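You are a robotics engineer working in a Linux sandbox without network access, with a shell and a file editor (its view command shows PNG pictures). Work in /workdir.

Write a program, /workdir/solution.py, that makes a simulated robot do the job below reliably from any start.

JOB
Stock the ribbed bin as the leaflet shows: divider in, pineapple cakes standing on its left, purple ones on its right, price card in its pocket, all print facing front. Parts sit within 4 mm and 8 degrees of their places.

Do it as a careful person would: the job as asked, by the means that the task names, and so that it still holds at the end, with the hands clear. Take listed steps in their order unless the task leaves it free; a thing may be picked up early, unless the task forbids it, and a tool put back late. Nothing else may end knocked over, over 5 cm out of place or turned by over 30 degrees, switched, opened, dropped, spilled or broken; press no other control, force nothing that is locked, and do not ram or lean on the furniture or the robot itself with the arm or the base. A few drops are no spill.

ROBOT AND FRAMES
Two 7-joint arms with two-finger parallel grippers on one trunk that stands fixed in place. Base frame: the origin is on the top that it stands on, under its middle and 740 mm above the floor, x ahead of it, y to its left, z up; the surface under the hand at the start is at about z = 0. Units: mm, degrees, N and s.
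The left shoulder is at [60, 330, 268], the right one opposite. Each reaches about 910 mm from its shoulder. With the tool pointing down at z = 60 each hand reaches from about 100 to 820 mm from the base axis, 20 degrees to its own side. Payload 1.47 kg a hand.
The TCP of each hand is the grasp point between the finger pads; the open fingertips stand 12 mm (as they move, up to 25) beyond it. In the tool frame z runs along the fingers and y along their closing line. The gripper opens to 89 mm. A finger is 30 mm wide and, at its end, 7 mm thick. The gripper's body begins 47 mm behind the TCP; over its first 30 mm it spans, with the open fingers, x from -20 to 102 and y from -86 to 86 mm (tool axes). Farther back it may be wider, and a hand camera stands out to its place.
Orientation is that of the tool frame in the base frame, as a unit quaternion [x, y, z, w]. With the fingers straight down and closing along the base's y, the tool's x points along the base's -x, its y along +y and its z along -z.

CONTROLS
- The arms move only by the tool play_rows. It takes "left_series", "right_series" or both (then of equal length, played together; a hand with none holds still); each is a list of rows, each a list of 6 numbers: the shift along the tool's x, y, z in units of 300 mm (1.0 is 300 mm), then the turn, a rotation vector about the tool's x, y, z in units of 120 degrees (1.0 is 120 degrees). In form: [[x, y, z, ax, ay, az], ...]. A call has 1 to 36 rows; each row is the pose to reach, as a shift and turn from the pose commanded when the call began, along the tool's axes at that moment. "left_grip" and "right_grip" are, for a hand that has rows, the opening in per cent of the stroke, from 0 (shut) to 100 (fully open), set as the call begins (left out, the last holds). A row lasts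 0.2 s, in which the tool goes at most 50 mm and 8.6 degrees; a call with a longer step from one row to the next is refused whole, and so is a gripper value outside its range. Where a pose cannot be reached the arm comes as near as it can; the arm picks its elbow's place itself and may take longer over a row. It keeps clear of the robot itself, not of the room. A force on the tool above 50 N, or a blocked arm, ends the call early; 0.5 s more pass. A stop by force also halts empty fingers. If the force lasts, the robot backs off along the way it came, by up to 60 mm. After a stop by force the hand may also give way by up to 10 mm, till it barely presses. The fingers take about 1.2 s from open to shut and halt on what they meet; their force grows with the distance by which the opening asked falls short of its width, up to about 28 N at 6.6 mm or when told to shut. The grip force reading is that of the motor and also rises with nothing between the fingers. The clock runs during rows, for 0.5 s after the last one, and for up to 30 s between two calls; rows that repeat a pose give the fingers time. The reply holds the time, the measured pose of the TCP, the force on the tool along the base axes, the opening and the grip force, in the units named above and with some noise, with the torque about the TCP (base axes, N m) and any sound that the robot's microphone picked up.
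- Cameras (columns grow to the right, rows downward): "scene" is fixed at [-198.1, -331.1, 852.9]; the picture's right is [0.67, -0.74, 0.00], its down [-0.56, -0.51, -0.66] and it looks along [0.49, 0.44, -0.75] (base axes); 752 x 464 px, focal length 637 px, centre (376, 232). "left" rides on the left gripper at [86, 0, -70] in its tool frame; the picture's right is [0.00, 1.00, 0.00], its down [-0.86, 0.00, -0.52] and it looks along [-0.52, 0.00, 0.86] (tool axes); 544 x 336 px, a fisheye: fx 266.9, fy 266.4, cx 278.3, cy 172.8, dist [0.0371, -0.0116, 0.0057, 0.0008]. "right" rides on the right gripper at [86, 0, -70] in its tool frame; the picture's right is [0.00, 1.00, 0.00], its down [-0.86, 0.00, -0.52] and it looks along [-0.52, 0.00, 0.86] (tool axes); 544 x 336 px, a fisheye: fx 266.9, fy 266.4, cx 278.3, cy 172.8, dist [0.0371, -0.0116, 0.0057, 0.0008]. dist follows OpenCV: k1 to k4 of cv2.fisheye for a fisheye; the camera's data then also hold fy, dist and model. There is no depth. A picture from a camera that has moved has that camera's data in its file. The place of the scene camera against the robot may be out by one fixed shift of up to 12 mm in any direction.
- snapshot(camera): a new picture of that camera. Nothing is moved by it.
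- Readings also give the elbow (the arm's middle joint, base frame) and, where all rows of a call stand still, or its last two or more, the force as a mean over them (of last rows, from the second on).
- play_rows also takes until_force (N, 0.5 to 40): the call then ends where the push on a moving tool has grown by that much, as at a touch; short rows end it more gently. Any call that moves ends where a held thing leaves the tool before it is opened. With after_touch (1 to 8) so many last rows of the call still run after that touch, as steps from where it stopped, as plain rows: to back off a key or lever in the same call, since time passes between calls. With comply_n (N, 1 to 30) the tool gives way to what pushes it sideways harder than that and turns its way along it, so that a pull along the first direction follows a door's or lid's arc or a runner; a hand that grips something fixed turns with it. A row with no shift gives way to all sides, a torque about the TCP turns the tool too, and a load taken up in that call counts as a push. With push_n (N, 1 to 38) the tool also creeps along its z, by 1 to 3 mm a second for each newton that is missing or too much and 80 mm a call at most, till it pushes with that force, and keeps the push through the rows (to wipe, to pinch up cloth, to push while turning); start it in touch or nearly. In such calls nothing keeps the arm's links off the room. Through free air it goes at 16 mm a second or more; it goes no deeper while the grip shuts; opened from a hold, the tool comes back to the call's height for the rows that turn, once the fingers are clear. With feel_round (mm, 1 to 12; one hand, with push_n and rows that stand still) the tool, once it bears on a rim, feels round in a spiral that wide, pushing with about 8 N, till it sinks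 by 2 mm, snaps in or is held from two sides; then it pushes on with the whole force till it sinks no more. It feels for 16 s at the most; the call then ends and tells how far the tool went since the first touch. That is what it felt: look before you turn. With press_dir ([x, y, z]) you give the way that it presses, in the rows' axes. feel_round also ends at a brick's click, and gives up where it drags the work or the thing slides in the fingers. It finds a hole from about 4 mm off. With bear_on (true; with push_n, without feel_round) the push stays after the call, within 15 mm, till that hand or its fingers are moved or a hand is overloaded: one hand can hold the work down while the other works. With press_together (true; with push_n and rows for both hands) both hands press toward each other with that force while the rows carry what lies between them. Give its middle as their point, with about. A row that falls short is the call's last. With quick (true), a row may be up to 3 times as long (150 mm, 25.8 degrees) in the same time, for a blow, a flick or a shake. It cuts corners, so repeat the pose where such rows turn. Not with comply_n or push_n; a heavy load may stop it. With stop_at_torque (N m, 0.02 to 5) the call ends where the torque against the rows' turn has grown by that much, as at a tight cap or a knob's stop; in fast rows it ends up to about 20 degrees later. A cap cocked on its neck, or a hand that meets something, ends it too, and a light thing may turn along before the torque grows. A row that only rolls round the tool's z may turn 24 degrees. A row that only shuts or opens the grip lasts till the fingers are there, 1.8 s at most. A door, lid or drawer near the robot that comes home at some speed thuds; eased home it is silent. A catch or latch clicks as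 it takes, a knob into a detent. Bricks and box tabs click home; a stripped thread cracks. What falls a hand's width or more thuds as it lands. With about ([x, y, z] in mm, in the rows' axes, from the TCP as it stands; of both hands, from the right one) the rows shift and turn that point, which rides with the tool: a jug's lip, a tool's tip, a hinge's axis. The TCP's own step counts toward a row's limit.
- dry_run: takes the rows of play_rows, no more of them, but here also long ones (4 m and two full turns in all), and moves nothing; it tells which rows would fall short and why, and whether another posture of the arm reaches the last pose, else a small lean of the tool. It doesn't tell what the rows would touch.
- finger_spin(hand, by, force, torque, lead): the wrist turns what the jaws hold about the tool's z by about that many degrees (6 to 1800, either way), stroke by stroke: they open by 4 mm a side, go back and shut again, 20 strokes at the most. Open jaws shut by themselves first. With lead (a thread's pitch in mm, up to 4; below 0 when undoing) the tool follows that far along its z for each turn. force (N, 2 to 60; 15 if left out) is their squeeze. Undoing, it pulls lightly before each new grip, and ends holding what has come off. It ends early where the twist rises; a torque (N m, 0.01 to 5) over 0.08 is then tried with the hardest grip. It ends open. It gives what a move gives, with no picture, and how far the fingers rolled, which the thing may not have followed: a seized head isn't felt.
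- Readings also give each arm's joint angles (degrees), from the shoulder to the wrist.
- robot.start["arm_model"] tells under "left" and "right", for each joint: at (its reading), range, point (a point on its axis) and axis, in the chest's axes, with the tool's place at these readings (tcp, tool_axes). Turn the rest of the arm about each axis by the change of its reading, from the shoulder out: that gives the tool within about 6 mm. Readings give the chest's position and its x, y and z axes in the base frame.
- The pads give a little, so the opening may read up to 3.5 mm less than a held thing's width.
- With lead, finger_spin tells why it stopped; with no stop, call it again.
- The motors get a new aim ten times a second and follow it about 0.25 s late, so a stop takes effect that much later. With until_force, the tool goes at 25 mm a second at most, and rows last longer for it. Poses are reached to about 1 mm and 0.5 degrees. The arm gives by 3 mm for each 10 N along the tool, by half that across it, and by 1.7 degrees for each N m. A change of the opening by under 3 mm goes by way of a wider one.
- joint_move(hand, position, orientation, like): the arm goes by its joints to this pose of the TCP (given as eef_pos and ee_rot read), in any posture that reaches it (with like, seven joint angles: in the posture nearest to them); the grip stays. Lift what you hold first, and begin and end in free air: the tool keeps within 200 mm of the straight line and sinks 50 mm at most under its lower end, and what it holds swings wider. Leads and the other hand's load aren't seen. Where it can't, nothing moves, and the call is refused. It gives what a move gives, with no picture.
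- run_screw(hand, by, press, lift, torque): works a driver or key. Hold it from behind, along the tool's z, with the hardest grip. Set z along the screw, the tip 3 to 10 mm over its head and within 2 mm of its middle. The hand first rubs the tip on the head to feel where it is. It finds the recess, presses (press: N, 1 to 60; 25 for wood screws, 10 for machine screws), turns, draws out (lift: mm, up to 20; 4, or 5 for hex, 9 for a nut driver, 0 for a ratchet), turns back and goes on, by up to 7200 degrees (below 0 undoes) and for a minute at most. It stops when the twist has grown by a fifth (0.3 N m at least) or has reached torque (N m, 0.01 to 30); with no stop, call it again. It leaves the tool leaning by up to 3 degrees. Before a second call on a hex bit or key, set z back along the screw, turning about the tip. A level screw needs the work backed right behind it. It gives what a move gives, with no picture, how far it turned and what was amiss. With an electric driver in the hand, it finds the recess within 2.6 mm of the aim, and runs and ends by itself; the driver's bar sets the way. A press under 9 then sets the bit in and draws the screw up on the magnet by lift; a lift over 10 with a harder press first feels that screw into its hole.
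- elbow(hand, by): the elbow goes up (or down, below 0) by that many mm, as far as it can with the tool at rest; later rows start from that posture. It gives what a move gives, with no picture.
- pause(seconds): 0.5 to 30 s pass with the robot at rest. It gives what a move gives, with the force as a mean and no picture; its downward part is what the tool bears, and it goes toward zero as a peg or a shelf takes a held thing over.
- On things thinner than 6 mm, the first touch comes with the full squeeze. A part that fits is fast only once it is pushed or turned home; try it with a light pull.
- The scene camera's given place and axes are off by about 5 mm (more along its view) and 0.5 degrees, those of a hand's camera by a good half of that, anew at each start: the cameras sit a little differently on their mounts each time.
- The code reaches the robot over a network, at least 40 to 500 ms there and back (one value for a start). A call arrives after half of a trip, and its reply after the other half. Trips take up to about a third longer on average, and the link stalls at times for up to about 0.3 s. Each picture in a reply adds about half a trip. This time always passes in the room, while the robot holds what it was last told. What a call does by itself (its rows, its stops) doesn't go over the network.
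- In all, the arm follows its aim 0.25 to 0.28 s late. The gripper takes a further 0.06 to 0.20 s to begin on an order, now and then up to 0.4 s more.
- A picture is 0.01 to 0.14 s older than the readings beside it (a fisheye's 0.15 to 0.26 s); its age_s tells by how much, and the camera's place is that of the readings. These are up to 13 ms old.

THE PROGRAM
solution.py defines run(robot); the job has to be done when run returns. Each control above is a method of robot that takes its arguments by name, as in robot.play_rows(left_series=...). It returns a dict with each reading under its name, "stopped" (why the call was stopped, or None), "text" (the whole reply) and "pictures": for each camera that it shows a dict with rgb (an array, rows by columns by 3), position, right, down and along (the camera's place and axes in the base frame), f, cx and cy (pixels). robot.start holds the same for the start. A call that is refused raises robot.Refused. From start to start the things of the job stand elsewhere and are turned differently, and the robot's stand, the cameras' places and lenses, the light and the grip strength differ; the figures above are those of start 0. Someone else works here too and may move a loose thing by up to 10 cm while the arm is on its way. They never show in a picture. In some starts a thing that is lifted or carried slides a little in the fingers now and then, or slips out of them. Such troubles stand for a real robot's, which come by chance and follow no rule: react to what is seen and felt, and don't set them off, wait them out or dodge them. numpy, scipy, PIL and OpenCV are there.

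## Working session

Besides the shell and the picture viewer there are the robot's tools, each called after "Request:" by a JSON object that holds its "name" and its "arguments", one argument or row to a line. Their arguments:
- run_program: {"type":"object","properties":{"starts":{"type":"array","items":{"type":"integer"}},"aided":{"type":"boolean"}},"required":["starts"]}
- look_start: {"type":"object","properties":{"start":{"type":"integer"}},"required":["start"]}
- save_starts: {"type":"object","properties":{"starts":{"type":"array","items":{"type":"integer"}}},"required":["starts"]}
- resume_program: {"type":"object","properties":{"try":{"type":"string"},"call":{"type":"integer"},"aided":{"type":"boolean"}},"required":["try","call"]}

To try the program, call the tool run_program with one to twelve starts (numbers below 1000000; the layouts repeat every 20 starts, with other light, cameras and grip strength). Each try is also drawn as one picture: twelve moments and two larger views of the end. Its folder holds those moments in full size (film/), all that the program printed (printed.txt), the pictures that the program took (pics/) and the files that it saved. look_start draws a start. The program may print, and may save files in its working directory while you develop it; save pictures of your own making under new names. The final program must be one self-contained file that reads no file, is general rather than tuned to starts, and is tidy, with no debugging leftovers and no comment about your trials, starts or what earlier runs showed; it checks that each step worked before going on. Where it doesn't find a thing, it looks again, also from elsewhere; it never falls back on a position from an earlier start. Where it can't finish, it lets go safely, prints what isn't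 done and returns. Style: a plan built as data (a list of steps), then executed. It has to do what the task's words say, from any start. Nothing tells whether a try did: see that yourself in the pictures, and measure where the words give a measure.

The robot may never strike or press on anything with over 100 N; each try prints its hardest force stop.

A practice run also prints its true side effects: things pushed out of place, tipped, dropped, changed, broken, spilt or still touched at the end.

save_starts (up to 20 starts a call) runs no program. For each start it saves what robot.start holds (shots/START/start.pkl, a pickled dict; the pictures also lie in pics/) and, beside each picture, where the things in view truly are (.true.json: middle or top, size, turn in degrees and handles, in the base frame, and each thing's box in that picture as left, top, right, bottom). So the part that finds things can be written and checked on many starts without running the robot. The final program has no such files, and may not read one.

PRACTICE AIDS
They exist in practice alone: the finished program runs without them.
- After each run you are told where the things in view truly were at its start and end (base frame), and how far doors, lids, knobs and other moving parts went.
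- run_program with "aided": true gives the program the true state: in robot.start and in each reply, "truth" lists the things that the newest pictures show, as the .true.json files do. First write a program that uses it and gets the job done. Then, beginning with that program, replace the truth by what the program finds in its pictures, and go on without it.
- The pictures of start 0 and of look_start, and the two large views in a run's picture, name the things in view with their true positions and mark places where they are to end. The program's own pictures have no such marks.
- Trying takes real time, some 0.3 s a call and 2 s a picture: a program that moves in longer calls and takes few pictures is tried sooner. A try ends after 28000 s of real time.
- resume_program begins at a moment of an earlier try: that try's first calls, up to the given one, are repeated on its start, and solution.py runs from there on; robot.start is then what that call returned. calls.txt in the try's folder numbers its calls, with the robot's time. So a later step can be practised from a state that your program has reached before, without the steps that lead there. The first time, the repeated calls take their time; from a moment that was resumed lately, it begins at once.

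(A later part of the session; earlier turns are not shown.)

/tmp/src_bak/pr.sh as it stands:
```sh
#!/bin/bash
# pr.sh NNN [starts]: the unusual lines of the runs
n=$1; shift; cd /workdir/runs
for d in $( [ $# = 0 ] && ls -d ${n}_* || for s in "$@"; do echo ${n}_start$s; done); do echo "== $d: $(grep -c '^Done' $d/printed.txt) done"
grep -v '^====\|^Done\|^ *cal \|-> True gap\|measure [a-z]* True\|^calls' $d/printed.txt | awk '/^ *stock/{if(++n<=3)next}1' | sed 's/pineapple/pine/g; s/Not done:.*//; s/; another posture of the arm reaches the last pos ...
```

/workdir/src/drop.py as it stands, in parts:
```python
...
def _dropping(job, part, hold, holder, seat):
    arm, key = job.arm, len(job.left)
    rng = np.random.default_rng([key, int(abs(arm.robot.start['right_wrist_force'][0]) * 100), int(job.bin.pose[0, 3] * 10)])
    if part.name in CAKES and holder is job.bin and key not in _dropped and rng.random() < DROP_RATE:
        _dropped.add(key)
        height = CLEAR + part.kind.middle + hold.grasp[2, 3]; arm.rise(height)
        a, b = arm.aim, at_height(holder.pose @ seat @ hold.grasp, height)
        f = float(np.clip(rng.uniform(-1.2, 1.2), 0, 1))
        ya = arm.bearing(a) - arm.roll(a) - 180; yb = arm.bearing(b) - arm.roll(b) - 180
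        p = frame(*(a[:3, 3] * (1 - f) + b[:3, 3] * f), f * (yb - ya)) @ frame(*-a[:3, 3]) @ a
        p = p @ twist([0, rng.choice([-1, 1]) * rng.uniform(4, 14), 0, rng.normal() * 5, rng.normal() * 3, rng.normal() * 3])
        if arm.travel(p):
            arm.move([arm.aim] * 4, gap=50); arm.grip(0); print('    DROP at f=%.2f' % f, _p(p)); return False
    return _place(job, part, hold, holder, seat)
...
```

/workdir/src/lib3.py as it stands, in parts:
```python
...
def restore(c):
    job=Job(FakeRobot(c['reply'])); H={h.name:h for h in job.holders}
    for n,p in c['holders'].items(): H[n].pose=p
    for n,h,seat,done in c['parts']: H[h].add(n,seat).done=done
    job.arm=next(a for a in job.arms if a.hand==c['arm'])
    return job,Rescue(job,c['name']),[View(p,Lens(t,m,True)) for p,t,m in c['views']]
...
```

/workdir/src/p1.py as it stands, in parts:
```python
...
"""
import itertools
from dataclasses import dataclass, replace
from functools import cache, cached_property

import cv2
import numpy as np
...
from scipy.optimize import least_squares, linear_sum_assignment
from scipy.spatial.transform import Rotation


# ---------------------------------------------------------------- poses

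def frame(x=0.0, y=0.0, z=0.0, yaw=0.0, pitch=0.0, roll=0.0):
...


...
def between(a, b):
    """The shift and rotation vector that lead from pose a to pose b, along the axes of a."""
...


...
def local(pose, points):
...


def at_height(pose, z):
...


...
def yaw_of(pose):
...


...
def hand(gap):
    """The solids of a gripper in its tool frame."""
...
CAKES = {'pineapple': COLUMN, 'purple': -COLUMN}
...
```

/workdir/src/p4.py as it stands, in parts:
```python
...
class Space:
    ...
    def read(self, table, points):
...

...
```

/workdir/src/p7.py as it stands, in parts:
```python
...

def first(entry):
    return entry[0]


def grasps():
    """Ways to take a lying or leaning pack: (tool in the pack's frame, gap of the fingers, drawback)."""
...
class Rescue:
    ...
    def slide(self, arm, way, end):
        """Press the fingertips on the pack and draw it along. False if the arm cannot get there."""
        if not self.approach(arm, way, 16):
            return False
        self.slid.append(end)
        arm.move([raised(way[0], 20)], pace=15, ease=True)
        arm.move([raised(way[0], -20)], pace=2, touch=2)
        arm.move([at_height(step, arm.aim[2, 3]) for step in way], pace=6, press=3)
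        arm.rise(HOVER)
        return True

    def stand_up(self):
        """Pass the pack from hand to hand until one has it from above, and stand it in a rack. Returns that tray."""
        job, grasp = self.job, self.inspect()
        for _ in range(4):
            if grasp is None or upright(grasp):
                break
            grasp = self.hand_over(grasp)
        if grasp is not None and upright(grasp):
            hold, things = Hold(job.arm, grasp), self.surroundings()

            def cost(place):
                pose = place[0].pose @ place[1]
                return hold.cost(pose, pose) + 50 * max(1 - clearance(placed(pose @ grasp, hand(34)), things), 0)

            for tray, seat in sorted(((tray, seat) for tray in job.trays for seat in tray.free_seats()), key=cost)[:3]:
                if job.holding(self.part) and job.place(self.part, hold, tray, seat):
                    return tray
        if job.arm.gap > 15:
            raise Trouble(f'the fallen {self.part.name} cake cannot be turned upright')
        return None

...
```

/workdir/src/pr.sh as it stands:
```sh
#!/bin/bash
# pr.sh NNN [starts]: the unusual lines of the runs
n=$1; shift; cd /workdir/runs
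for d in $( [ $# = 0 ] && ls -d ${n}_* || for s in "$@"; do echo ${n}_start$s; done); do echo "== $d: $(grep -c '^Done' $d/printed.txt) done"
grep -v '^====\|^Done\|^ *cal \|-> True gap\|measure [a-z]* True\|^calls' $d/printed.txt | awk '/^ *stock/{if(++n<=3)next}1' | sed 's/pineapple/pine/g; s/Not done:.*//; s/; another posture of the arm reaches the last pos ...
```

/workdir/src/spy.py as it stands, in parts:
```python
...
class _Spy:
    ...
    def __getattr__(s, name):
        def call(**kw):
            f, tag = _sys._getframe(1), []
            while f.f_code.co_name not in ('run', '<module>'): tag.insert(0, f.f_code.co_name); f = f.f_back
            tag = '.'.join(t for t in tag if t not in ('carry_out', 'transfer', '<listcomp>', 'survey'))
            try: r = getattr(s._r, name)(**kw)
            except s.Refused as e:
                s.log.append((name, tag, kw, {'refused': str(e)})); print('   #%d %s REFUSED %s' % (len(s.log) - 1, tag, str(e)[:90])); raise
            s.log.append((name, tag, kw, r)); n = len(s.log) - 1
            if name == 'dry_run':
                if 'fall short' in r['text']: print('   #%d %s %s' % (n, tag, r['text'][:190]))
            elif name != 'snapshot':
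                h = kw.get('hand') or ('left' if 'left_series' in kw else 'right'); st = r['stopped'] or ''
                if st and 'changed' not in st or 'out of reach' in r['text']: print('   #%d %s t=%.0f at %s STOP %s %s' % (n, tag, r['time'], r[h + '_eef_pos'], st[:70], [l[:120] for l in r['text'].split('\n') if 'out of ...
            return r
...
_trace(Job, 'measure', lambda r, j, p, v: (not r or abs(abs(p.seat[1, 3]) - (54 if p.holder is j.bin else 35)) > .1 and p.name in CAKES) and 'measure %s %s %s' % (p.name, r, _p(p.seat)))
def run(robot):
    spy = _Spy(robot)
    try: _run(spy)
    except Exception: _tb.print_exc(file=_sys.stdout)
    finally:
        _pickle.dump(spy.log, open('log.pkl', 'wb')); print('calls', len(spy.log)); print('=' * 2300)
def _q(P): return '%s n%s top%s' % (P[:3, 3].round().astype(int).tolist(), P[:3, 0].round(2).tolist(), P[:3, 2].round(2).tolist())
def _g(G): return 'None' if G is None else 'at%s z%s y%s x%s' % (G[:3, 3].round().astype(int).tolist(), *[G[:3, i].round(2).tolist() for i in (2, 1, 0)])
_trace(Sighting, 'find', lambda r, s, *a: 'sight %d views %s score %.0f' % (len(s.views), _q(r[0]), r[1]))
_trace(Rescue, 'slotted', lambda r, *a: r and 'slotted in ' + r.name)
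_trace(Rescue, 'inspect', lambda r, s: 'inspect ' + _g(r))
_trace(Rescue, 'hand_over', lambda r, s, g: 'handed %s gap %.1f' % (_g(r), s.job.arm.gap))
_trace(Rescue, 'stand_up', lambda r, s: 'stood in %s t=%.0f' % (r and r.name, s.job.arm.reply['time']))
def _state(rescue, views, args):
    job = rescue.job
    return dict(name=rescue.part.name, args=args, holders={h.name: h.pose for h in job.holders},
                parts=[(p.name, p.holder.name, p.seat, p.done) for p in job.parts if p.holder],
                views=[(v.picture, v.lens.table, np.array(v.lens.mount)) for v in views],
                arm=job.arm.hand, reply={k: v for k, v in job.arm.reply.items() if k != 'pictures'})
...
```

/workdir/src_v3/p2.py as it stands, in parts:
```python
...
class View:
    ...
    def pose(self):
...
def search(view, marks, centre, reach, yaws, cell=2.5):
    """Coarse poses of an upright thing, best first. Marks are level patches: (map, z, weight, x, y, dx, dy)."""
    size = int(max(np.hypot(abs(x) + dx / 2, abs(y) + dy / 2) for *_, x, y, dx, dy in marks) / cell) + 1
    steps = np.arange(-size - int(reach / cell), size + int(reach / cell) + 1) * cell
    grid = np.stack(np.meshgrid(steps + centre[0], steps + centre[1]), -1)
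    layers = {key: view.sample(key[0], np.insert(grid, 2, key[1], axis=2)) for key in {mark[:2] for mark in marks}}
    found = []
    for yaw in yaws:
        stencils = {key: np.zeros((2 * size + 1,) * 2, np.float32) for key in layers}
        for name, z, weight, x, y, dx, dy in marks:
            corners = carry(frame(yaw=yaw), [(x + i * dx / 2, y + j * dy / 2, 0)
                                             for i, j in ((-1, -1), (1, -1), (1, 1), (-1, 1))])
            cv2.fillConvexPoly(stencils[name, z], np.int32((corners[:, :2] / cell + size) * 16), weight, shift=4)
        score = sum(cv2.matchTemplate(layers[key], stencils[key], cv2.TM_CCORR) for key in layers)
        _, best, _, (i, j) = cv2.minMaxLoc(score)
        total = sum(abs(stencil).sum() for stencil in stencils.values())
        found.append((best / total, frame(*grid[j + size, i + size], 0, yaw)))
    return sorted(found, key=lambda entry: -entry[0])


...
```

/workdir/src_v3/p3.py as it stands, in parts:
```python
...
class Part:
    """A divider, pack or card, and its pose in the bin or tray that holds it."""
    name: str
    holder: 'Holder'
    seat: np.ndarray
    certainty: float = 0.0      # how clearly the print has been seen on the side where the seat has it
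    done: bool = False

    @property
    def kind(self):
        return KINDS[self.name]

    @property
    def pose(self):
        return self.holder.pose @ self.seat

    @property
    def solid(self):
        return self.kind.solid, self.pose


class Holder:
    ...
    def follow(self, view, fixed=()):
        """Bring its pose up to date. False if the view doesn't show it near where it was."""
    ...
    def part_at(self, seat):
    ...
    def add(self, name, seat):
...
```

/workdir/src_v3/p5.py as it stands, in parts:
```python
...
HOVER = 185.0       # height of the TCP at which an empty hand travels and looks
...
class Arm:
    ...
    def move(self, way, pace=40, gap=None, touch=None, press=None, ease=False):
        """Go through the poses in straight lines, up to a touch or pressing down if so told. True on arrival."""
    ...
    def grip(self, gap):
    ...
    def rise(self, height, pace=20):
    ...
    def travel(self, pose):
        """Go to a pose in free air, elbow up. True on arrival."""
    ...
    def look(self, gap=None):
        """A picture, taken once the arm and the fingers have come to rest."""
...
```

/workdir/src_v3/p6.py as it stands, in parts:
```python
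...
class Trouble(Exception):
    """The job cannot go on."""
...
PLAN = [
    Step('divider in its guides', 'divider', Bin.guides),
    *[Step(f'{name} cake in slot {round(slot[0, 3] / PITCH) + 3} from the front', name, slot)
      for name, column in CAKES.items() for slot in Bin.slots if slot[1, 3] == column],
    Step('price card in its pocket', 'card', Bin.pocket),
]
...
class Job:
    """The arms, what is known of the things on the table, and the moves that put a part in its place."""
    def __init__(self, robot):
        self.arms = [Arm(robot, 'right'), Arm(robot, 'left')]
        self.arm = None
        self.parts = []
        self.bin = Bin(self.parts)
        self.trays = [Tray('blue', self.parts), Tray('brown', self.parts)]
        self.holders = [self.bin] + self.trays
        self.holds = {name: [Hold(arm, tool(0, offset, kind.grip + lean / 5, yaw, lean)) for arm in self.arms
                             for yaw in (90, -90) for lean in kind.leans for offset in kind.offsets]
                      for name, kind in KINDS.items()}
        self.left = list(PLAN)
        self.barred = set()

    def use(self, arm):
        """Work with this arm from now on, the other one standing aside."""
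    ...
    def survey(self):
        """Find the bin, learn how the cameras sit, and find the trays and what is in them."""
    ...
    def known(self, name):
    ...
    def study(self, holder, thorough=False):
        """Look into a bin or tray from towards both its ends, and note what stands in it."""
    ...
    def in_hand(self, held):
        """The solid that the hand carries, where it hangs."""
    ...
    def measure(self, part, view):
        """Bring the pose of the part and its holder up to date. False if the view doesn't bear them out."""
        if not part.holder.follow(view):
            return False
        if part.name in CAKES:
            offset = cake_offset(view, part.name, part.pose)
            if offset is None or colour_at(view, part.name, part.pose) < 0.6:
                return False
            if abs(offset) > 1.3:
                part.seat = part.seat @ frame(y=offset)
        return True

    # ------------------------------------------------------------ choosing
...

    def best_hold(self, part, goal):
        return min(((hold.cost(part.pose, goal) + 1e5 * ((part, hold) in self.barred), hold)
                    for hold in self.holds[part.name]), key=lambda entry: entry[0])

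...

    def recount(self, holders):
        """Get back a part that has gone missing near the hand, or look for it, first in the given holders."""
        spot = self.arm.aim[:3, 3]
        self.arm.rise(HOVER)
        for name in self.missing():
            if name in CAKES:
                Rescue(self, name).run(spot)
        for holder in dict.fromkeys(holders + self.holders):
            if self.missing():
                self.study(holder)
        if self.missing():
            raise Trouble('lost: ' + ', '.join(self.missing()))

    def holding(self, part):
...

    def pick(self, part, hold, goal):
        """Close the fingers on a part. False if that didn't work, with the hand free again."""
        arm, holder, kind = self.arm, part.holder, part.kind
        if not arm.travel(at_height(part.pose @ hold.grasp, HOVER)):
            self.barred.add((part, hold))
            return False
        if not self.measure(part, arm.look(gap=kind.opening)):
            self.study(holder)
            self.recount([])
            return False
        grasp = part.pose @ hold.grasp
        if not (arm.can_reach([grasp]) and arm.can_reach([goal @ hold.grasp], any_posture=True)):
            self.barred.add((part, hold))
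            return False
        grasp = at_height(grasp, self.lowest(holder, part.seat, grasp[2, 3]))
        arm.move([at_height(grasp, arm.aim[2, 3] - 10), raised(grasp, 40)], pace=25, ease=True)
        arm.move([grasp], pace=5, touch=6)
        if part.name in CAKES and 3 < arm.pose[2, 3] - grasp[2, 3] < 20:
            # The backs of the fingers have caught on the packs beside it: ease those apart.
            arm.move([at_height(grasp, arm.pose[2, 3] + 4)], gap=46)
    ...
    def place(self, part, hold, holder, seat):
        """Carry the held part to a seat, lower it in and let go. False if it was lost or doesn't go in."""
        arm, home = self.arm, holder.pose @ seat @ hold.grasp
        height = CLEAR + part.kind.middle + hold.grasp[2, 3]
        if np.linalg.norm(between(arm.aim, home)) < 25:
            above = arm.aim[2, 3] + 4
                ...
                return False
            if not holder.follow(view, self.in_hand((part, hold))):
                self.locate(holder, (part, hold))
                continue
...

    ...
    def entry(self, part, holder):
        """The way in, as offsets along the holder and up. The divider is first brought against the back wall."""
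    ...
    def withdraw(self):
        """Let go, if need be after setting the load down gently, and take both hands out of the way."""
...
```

```bash
cd /workdir/src; python - <<'E'
s=open('p3.py').read()
s=s.replace("    done: bool = False\n","    measured: bool = False      # whether it has been seen how far along its slot a pack stands\n")
open('p3.py','w').write(s)

s=open('p6.py').read()
s=s.replace('''        self.left = list(PLAN)
        self.barred = set()
''','''        self.attempts, self.barred = Counter(), set()
''')
s=s.replace('''            if abs(offset) > 1.3:
                part.seat = part.seat @ frame(y=offset)
        return True
''','''            part.seat, part.measured = part.seat @ frame(y=offset * (abs(offset) > 1.3)), True
        return True
''')
a=s.index("    def best_hold"); b=s.index("    def recount")
s=s[:a]+'''    def stands_at(self, part, seat):
        """Whether the part has been seen to stand at this seat of the bin, print to the front."""
        if part.holder is not self.bin or (part.name in CAKES and not part.measured):
            return False
        off = between(self.goal(part, seat), part.seat)
        return np.linalg.norm(off[:3]) < 2.1 and np.linalg.norm(off[3:]) < 6

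    def steps_left(self):
        return [step for step in PLAN if not any(self.stands_at(part, step.seat) for part in self.known(step.name))]

    def best_hold(self, part, seat):
        """The cost of the best hold for taking the part to this seat of the bin, and that hold."""
        goal = self.bin.pose @ self.goal(part, seat)
        return min(((hold.cost(part.pose, goal) + 1e5 * ((part, hold) in self.barred), hold)
                    for hold in self.holds[part.name]), key=first)

    def choose(self, step):
        """The part for this step, such that the parts that are left suit the places that are left."""
        there = self.bin.part_at(step.seat)
        if there and there.name == step.name:
            return there
        parts = [part for part in self.known(step.name)
                 if not any(self.stands_at(part, other.seat) for other in PLAN if other.name == step.name)]
        if not parts:
            raise Trouble(f'no {step.name} is to be found')
        steps = [other for other in self.steps_left() if other.name == step.name][:len(parts)]
        costs = [[self.best_hold(part, other.seat)[0] for part in parts] for other in steps]
        return parts[linear_sum_assignment(costs)[1][0]]

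    # ------------------------------------------------------------ handling

    def attempt(self, step):
        """Take a part to the step's seat and look at the result. What is known afterwards tells how far that went."""
        self.attempts[step] += 1
        if self.attempts[step] > 8:
            raise Trouble(f'the {step.name} does not go in')
        part = self.choose(step)
        seat, (_, hold) = self.goal(part, step.seat), self.best_hold(part, step.seat)
        if self.hover(part, hold) and not self.stands_at(part, seat) and self.pick(part, hold, self.bin.pose @ seat):
            self.deliver(part, hold, seat)

    def deliver(self, part, hold, seat):
        """Put the part that the fingers have closed on into the bin, or else back, and see where it is."""
        source = part.holder, part.seat
        held = replace(hold, grasp=hold.grasp.copy())
        held.grasp[1, 3] = local(part.pose, self.arm.pose[:3, 3])[1]
        part.holder, part.measured = None, False
        if not self.place(part, held, self.bin, seat) and self.holding(part):
            self.barred.add((part, hold))
            if not self.place(part, held, *source) and self.holding(part):
                raise Trouble(f'the {part.name} can be neither placed nor put back')
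        if part.holder is None:
            print(f'The {part.name} slipped out of the fingers.')
            self.recount([source[0], self.bin])
        elif part.name not in CAKES or not self.measure(part, self.arm.look()):
            self.study(part.holder)
            self.recount([])

'''+s[b:]
a=s.index("    def pick(self"); b=s.index("        grasp = part.pose @ hold.grasp\n")
s=s[:a]+'''    def hover(self, part, hold):
        """Bring the open hand over a part and look at it. False if it is out of reach or not where it was."""
        self.use(hold.arm)
        if not self.arm.travel(at_height(part.pose @ hold.grasp, HOVER)):
            self.barred.add((part, hold))
            return False
        if not self.measure(part, self.arm.look(gap=part.kind.opening)):
            self.study(part.holder)
            self.recount([])
            return False
        return True

    def pick(self, part, hold, goal):
        """Close the fingers on the part under the hand. False if that didn't work, with the hand free again."""
        arm, holder, kind = self.arm, part.holder, part.kind
'''+s[b:]
s=s.replace('''        arm.rise(HOVER)
        self.study(holder)
        return False
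''','''        arm.rise(HOVER)
        self.study(holder)
        self.recount([])
        return False
''')
s=s.replace('''        for _ in range(4):
            arm.rise(height)
            if not (self.holding(part) and arm.travel(''','''        for attempt in range(5):
            arm.rise(height)
            if not (self.holding(part) and arm.travel(''')
s=s.replace('''            if not holder.follow(view, self.in_hand((part, hold))):
''','''            if attempt == 2 or not holder.follow(view, self.in_hand((part, hold))):
''')
open('p6.py','w').write(s)

s=open('p7.py').read()
s=s.replace('''def first(entry):
    return entry[0]


''','')
open('p7.py','w').write(s)
s=open('p1.py').read()
s=s.replace("import itertools\n","import itertools\nfrom collections import Counter\n")
s=s.replace("from functools import cache, cached_property\n","from functools import cache, cached_property\nfrom operator import itemgetter\n")
s=s.replace("from scipy.spatial.transform import Rotation\n","from scipy.spatial.transform import Rotation\n\nfirst = itemgetter(0)\n")
open('p1.py','w').write(s)
s=open('p2.py').read()
s=s.replace("return sorted(found, key=lambda entry: -entry[0])","return sorted(found, key=first, reverse=True)")
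open('p2.py','w').write(s)
open('p8.py','w').write('''

def run(robot):
    job = Job(robot)
    try:
        job.survey()
        while steps := job.steps_left():
            job.attempt(steps[0])
            if steps[0] not in job.steps_left():
                print('Done:', steps[0].text)
    except (Trouble, robot.Refused) as trouble:
        print(f'Stopped: {trouble}. Not done:', '; '.join(step.text for step in job.steps_left()))
    job.withdraw()
''')
s=open('spy.py').read()
s=s.replace("p.seat, p.done)","p.seat, p.measured)").replace("('carry_out', 'transfer',","('attempt', 'deliver', 'g', '<genexpr>',")
open('spy.py','w').write(s)
s=open('lib3.py').read()
s=s.replace(".done=done",".measured=done")
open('lib3.py','w').write(s)
s=open('drop.py').read()
s=s.replace("len(job.left)","len(job.steps_left())")
open('drop.py','w').write(s)
E
cat > fake.py <<'E'


# ================================================================ development only: stand-ins for moved holders, slides in the fingers, thin parts falling
_seen, _hover0, _place0 = set(), Job.hover, Job.place
def _rng(job, kind):
    key = (len(job.steps_left()), kind)
    if key in _seen: return None
    _seen.add(key); return np.random.default_rng([key[0], kind, int(abs(job.arm.robot.start['right_wrist_force'][0]) * 100), int(job.arm.robot.start['right_eef_pos'][0])])
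def _shift(holder, rng):
    r, a = rng.uniform(10, 100), rng.uniform(0, 360); d = frame(yaw=a)[:2, 0] * r; t = rng.uniform(-20, 20) * (rng.random() < .5)
    if rng.random() < .25: d, t = holder.pose[:2, 0] * rng.choice([-44, 44]), 0
    holder.pose = frame(*holder.pose[:2, 3] + d, 0, yaw_of(holder.pose) + t); print('    FAKE MOVE', holder.name, d.round(), round(t))
def _hover(job, part, hold):
    rng = _rng(job, 0)
    if rng and rng.random() < .2: _shift(part.holder, rng)
    return _hover0(job, part, hold)
def _place(job, part, hold, holder, seat):
    rng = _rng(job, 1); u = rng.random() if rng else 1; arm = job.arm
    if u < (.2 if part.name in CAKES else .3): _shift(holder, rng)
    elif u < (.4 if part.name in CAKES else .8):
        d = rng.choice([-1, 1]) * rng.uniform(3, 9); hold.grasp[1, 3] += d; print('    FAKE SLIDE', part.name, round(d, 1))
    elif u < 1 and part.name not in CAKES:
        arm.rise(arm.aim[2, 3] + 100); arm.move([arm.aim] * 4, gap=7); arm.grip(0); print('    DROP', part.name)
    return _place0(job, part, hold, holder, seat)
Job.hover, Job.place = _hover, _place
E
./build.sh fake.py spy.py
```

```text
1652 /workdir/solution.py
```

Request:
{"name": "run_program", "arguments": {
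  "starts": [621,624,628,633,638],
  "aided": true
}}

```text
start 621: the program ran to its end; ended at 727 s after 412 calls; force stops 0; side effects: none; picture: runs/026_start621/film.png
truly, at the start (base frame, mm): ribbed cake bin middle [356.0, 127.0, 53.0], turned -95.0 degrees; bin divider middle [382.0, 504.0, 52.0], turned -93.0 degrees; sleeved price card middle [385.0, -195.0, 37.0], turned -180.0 degrees; purple yam cake pack middle [289.0, 407.0, 45.0], turned -93.0 degrees; pineapple cake pack middle [333.0, 405.0, 45.0], turned -93.0 degrees; pineapple cake pack middle [377.0, 403.0, 45.0], turned 87.0 degrees; purple yam cake pack middle [421.0, 401.0, 45.0], turned -93.0 degrees; pineapple cake pack middle [465.0, 399.0, 45.0], turned -93.0 degrees; purple yam cake pack middle [297.0, -95.0, 45.0], turned 90.0 degrees; pineapple cake pack middle [341.0, -95.0, 45.0], turned -90.0 degrees; purple yam cake pack middle [385.0, -95.0, 45.0], turned -90.0 degrees; pineapple cake pack middle [429.0, -95.0, 45.0], turned -90.0 degrees; purple yam cake pack middle [473.0, -95.0, 45.0], turned -90.0 degrees; cake display leaflet middle [626.0, 140.0, 133.0], turned -90.0 degrees; brown cake tray middle [379.0, 438.0, 23.0], turned -93.0 degrees; blue cake tray middle [385.0, -130.0, 23.0], turned -90.0 degrees
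truly, at the end (base frame, mm): ribbed cake bin middle [358.0, 126.0, 53.0], turned -95.0 degrees; bin divider middle [363.0, 126.0, 48.0], turned -95.0 degrees; sleeved price card middle [227.0, 137.0, 65.0], turned -95.0 degrees; purple yam cake pack middle [319.0, 75.0, 41.0], turned -95.0 degrees; pineapple cake pack middle [371.0, 178.0, 41.0], turned -95.0 degrees; pineapple cake pack middle [328.0, 184.0, 41.0], turned -95.0 degrees; purple yam cake pack middle [363.0, 72.0, 41.0], turned -95.0 degrees; pineapple cake pack middle [282.0, 186.0, 41.0], turned -95.0 degrees; purple yam cake pack middle [407.0, 70.0, 41.0], turned -95.0 degrees; pineapple cake pack middle [459.0, 172.0, 41.0], turned -95.0 degrees; purple yam cake pack middle [275.0, 78.0, 41.0], turned -95.0 degrees; pineapple cake pack middle [415.0, 175.0, 41.0], turned -95.0 degrees; purple yam cake pack middle [451.0, 65.0, 41.0], turned -95.0 degrees; brown cake tray middle [379.0, 438.0, 23.0], turned -93.0 degrees; blue cake tray middle [385.0, -128.0, 23.0], turned -90.0 degrees
54.0|2.5) pi(44,54.0|2.0) pu(88,-54.0|1.4) pi(-88,54.0|3.1) pu(0,-54.0|3.5) pi(-44,54.0|4.2) pi(0,54.0|3.2) pu(-44,-54.0|2.3) di(-4,0.0|0.0) ca(-139,0.0|1.7)
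Done: price card in its pocket
calls 413
============================================================================================================================================================================================================================================================================================================================================================================================================================================================================================================================================================================================================================================================================================================================================================================================================================================================================================================================================================================================================================================================================================================================================================================================================================================================================================================================================================================================================================================================================================================================================================================================================================================================================================================================================================================================================================================================================================================================================================================================================================================================================================================================================================================================================================================================================================================================================================================================

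start 624: the program ran to its end; ended at 1400 s after 778 calls; force stops 0; side effects: none; picture: runs/026_start624/film.png
truly, at the start (base frame, mm): ribbed cake bin middle [351.0, 138.0, 53.0], turned -99.0 degrees; bin divider middle [371.0, 493.0, 52.0], turned -87.0 degrees; sleeved price card middle [374.0, -194.0, 37.0], turned 179.0 degrees; purple yam cake pack middle [288.0, 388.0, 45.0], turned -87.0 degrees; pineapple cake pack middle [332.0, 390.0, 45.0], turned -87.0 degrees; pineapple cake pack middle [376.0, 392.0, 45.0], turned 93.0 degrees; purple yam cake pack middle [420.0, 395.0, 45.0], turned -87.0 degrees; pineapple cake pack middle [464.0, 397.0, 45.0], turned -87.0 degrees; purple yam cake pack middle [287.0, -93.0, 45.0], turned 89.0 degrees; pineapple cake pack middle [331.0, -94.0, 45.0], turned -91.0 degrees; purple yam cake pack middle [375.0, -94.0, 45.0], turned -91.0 degrees; pineapple cake pack middle [419.0, -95.0, 45.0], turned -91.0 degrees; purple yam cake pack middle [463.0, -95.0, 45.0], turned -91.0 degrees; cake display leaflet middle [626.0, 140.0, 133.0], turned -90.0 degrees; blue cake tray middle [375.0, -129.0, 23.0], turned -91.0 degrees; brown cake tray middle [374.0, 427.0, 23.0], turned -87.0 degrees
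truly, at the end (base frame, mm): ribbed cake bin middle [351.0, 138.0, 53.0], turned -99.0 degrees; bin divider middle [356.0, 137.0, 48.0], turned -99.0 degrees; sleeved price card middle [374.0, -194.0, 37.0], turned 179.0 degrees; purple yam cake pack middle [287.0, 388.0, 45.0], turned -87.0 degrees; pineapple cake pack middle [306.0, 92.0, 41.0], turned 81.0 degrees; pineapple cake pack middle [349.0, 83.0, 41.0], turned 81.0 degrees; purple yam cake pack middle [419.0, 395.0, 45.0], turned -87.0 degrees; pineapple cake pack middle [393.0, 77.0, 41.0], turned 80.0 degrees; purple yam cake pack middle [287.0, -96.0, 45.0], turned 89.0 degrees; pineapple cake pack middle [455.0, 176.0, 41.0], turned -99.0 degrees; purple yam cake pack middle [439.0, 69.0, 41.0], turned -99.0 degrees; pineapple cake pack middle [281.0, 204.0, 41.0], turned -99.0 degrees; purple yam cake pack middle [463.0, -95.0, 45.0], turned -91.0 degrees; brown cake tray middle [374.0, 427.0, 23.0], turned -87.0 degrees; blue cake tray middle [375.0, -129.0, 23.0], turned -91.0 degrees
. Not done: purple cake in slot 4 from the front; purple cake in slot 3 from the front; purple cake in slot 2 from the front; purple cake in slot 1 from the front; price card in its pocket
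calls 779
============================================================================================================================================================================================================================================================================================================================================================================================================================================================================================================================================================================================================================================================================================================================================================================================================================================================================================================================================================================================================================================================================================================================================================================================================================================================================================================================================================================================================================================================================================================================================================================================================================================================================================================================================================================================================================================================================================================================================================================================================================================================================================================================================================================================================================================================================================================================================================================================

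start 628: the program ran to its end; ended at 232 s after 147 calls; force stops 0; side effects: none; picture: runs/026_start628/film.png
truly, at the start (base frame, mm): ribbed cake bin middle [331.0, 164.0, 53.0], turned -95.0 degrees; bin divider middle [370.0, 529.0, 52.0], turned -86.0 degrees; sleeved price card middle [385.0, -145.0, 37.0], turned -180.0 degrees; purple yam cake pack middle [289.0, 422.0, 45.0], turned -86.0 degrees; pineapple cake pack middle [333.0, 425.0, 45.0], turned -86.0 degrees; pineapple cake pack middle [376.0, 428.0, 45.0], turned 94.0 degrees; purple yam cake pack middle [420.0, 431.0, 45.0], turned -86.0 degrees; pineapple cake pack middle [464.0, 434.0, 45.0], turned -86.0 degrees; purple yam cake pack middle [297.0, -45.0, 45.0], turned 90.0 degrees; pineapple cake pack middle [341.0, -45.0, 45.0], turned -90.0 degrees; purple yam cake pack middle [385.0, -45.0, 45.0], turned -90.0 degrees; pineapple cake pack middle [429.0, -45.0, 45.0], turned -90.0 degrees; purple yam cake pack middle [473.0, -45.0, 45.0], turned -90.0 degrees; brown cake tray middle [374.0, 463.0, 23.0], turned -86.0 degrees; blue cake tray middle [385.0, -80.0, 23.0], turned -90.0 degrees; cake display leaflet middle [626.0, 190.0, 133.0], turned -90.0 degrees
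truly, at the end (base frame, mm): ribbed cake bin middle [332.0, 164.0, 53.0], turned -96.0 degrees; bin divider middle [322.0, 165.0, 77.0], turned -95.0 degrees; sleeved price card middle [385.0, -145.0, 37.0], turned -180.0 degrees; purple yam cake pack middle [289.0, 422.0, 45.0], turned -86.0 degrees; pineapple cake pack middle [333.0, 425.0, 45.0], turned -86.0 degrees; pineapple cake pack middle [376.0, 428.0, 45.0], turned 94.0 degrees; purple yam cake pack middle [420.0, 431.0, 45.0], turned -86.0 degrees; pineapple cake pack middle [464.0, 434.0, 45.0], turned -86.0 degrees; purple yam cake pack middle [297.0, -45.0, 45.0], turned 90.0 degrees; pineapple cake pack middle [341.0, -45.0, 45.0], turned -90.0 degrees; purple yam cake pack middle [385.0, -45.0, 45.0], turned -90.0 degrees; pineapple cake pack middle [429.0, -45.0, 45.0], turned -90.0 degrees; purple yam cake pack middle [473.0, -45.0, 45.0], turned -90.0 degrees; brown cake tray middle [374.0, 463.0, 23.0], turned -86.0 degrees
 the front; purple cake in slot 4 from the front; purple cake in slot 3 from the front; purple cake in slot 2 from the front; purple cake in slot 1 from the front; price card in its pocket
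calls 148
============================================================================================================================================================================================================================================================================================================================================================================================================================================================================================================================================================================================================================================================================================================================================================================================================================================================================================================================================================================================================================================================================================================================================================================================================================================================================================================================================================================================================================================================================================================================================================================================================================================================================================================================================================================================================================================================================================================================================================================================================================================================================================================================================================================================================================================================================================================================================================================================

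start 633: the program ran to its end; ended at 844 s after 548 calls; force stops 0; side effects: none; picture: runs/026_start633/film.png
truly, at the start (base frame, mm): ribbed cake bin middle [359.0, -42.0, 53.0], turned -86.0 degrees; bin divider middle [382.0, 318.0, 52.0], turned -92.0 degrees; sleeved price card middle [385.0, -345.0, 37.0], turned -180.0 degrees; purple yam cake pack middle [290.0, 220.0, 45.0], turned -92.0 degrees; pineapple cake pack middle [334.0, 218.0, 45.0], turned -92.0 degrees; pineapple cake pack middle [378.0, 217.0, 45.0], turned 88.0 degrees; purple yam cake pack middle [422.0, 215.0, 45.0], turned -92.0 degrees; pineapple cake pack middle [466.0, 213.0, 45.0], turned -92.0 degrees; purple yam cake pack middle [297.0, -245.0, 45.0], turned 90.0 degrees; pineapple cake pack middle [341.0, -245.0, 45.0], turned -90.0 degrees; purple yam cake pack middle [385.0, -245.0, 45.0], turned -90.0 degrees; pineapple cake pack middle [429.0, -245.0, 45.0], turned -90.0 degrees; purple yam cake pack middle [473.0, -245.0, 45.0], turned -90.0 degrees; brown cake tray middle [380.0, 252.0, 23.0], turned -92.0 degrees; blue cake tray middle [385.0, -280.0, 23.0], turned -90.0 degrees; cake display leaflet middle [626.0, -10.0, 133.0], turned -90.0 degrees
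truly, at the end (base frame, mm): ribbed cake bin middle [359.0, -42.0, 53.0], turned -85.0 degrees; bin divider middle [364.0, -42.0, 48.0], turned -85.0 degrees; sleeved price card middle [228.0, -53.0, 65.0], turned -85.0 degrees; purple yam cake pack middle [459.0, -89.0, 41.0], turned -85.0 degrees; pineapple cake pack middle [408.0, 15.0, 41.0], turned -85.0 degrees; pineapple cake pack middle [452.0, 19.0, 41.0], turned -85.0 degrees; purple yam cake pack middle [284.0, -102.0, 41.0], turned -85.0 degrees; pineapple cake pack middle [364.0, 13.0, 41.0], turned -85.0 degrees; purple yam cake pack middle [372.0, -94.0, 41.0], turned -85.0 degrees; pineapple cake pack middle [321.0, 7.0, 41.0], turned -85.0 degrees; purple yam cake pack middle [417.0, -92.0, 41.0], turned -85.0 degrees; pineapple cake pack middle [276.0, 4.0, 41.0], turned -85.0 degrees; purple yam cake pack middle [329.0, -99.0, 41.0], turned -86.0 degrees; blue cake tray middle [385.0, -276.0, 23.0], turned -90.0 degrees; brown cake tray middle [380.0, 252.0, 23.0], turned -92.0 degrees
4.0|1.9) pi(-88,54.0|3.0) pu(-44,-54.0|1.8) ca(-139,0.0|3.4) pi(0,54.0|3.4) pu(-88,-52.5|3.6) pi(88,54.0|4.8) pi(44,54.0|3.1) pu(88,-54.0|2.9) di(-4,0.0|0.0)
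Done: price card in its pocket
calls 549
============================================================================================================================================================================================================================================================================================================================================================================================================================================================================================================================================================================================================================================================================================================================================================================================================================================================================================================================================================================================================================================================================================================================================================================================================================================================================================================================================================================================================================================================================================================================================================================================================================================================================================================================================================================================================================================================================================================================================================================================================================================================================================================================================================================================================================================================================================================================================================================================

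start 638: the program ran to its end; ended at 207 s after 120 calls; force stops 0; side effects: none; picture: runs/026_start638/film.png
truly, at the start (base frame, mm): ribbed cake bin middle [338.0, 152.0, 53.0], turned 108.0 degrees; bin divider middle [382.0, 486.0, 52.0], turned -92.0 degrees; sleeved price card middle [385.0, -195.0, 37.0], turned -180.0 degrees; purple yam cake pack middle [291.0, 389.0, 45.0], turned -92.0 degrees; pineapple cake pack middle [335.0, 387.0, 45.0], turned -92.0 degrees; pineapple cake pack middle [379.0, 386.0, 45.0], turned 88.0 degrees; purple yam cake pack middle [423.0, 384.0, 45.0], turned -92.0 degrees; pineapple cake pack middle [467.0, 382.0, 45.0], turned -92.0 degrees; purple yam cake pack middle [297.0, -95.0, 45.0], turned 90.0 degrees; pineapple cake pack middle [341.0, -95.0, 45.0], turned -90.0 degrees; purple yam cake pack middle [385.0, -95.0, 45.0], turned -90.0 degrees; pineapple cake pack middle [429.0, -95.0, 45.0], turned -90.0 degrees; purple yam cake pack middle [473.0, -95.0, 45.0], turned -90.0 degrees; brown cake tray middle [380.0, 421.0, 23.0], turned -92.0 degrees; cake display leaflet middle [626.0, 140.0, 133.0], turned -90.0 degrees; blue cake tray middle [385.0, -130.0, 23.0], turned -90.0 degrees
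truly, at the end (base frame, mm): ribbed cake bin middle [335.0, 151.0, 53.0], turned 108.0 degrees; bin divider middle [356.0, 487.0, 55.0], turned -92.0 degrees; sleeved price card middle [385.0, -195.0, 37.0], turned -180.0 degrees; purple yam cake pack middle [291.0, 389.0, 45.0], turned -92.0 degrees; pineapple cake pack middle [335.0, 387.0, 45.0], turned -92.0 degrees; pineapple cake pack middle [379.0, 385.0, 45.0], turned 88.0 degrees; purple yam cake pack middle [423.0, 384.0, 45.0], turned -92.0 degrees; pineapple cake pack middle [467.0, 382.0, 45.0], turned -92.0 degrees; purple yam cake pack middle [297.0, -95.0, 45.0], turned 90.0 degrees; pineapple cake pack middle [341.0, -95.0, 45.0], turned -90.0 degrees; purple yam cake pack middle [385.0, -95.0, 45.0], turned -90.0 degrees; pineapple cake pack middle [429.0, -95.0, 45.0], turned -90.0 degrees; purple yam cake pack middle [473.0, -95.0, 45.0], turned -90.0 degrees; brown cake tray middle [380.0, 420.0, 23.0], turned -92.0 degrees; blue cake tray middle [385.0, -130.0, 23.0], turned -90.0 degrees
 the front; purple cake in slot 4 from the front; purple cake in slot 3 from the front; purple cake in slot 2 from the front; purple cake in slot 1 from the front; price card in its pocket
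calls 121
============================================================================================================================================================================================================================================================================================================================================================================================================================================================================================================================================================================================================================================================================================================================================================================================================================================================================================================================================================================================================================================================================================================================================================================================================================================================================================================================================================================================================================================================================================================================================================================================================================================================================================================================================================================================================================================================================================================================================================================================================================================================================================================================================================================================================================================================================================================================================================================================
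```

```bash
cd /workdir/src; W=170 ./pr.sh 026 628 638 | grep -v 'can_reach' | sed 's/stopped in row [0-9]* (\w* hand)//'; W=170 ./pr.sh 026 624 | grep -v 'can_reach' | sed 's/stopped in row [0-9]* (\w* hand)//' | head -48
```

```text
== 026_start628: 0 done
 FAKE SLIDE divider 4.5
 LOST SIGHT of bin
 LOST SIGHT of bin
 Stopped: the bin is not to be seen. 
== 026_start638: 0 done
 FAKE SLIDE divider 6.9
 Stopped: the divider can be neither placed nor put back. 
== 026_start624: 7 done
 DROP divider
 The divider slipped out of the fingers.
 stock bin [359.4, 136.8, 0.0, -9.3]: di(-4,0.0|0.0)
 FAKE SLIDE pine 4.7
 FAKE SLIDE pine 5.1
 FAKE MOVE blue tray [-13.  -2.] 0
 LOST SIGHT of blue tray
 measure pine False [44.0, 45.5, 45.0, 0.0]
 LOST SIGHT of blue tray
 LOST SIGHT of blue tray
 stock blue tray [375.1, -129.3, 0.0, -0.7]: pu'(-88,35.0|1.9) pu(0,35.0|2.6) pi(44,45.5|2.4) pu(88,35.0|1.8) ca(0,-65.0|2.3)
 FAKE MOVE bin [-43.   7.] 0
 #484 _place.place.rise.move t=860 at [288.4, -94.2, 175.4] STOP : the held thing left the tool; the comman []
 The purple slipped out of the fingers.
 sight 4 views [288, -96, 46] n[-1.0, 0.03, 0.05] top[0.05, -0.0, 1.0] score 1588
 slotted in blue tray
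 stock blue tray [375.1, -129.6, 0.0, -0.8]: pu(88,35.0|2.8) ca(0,-65.0|3.4) pu'(-88,35.0|0.9)
 Stopped: the purple does not go in. 
```

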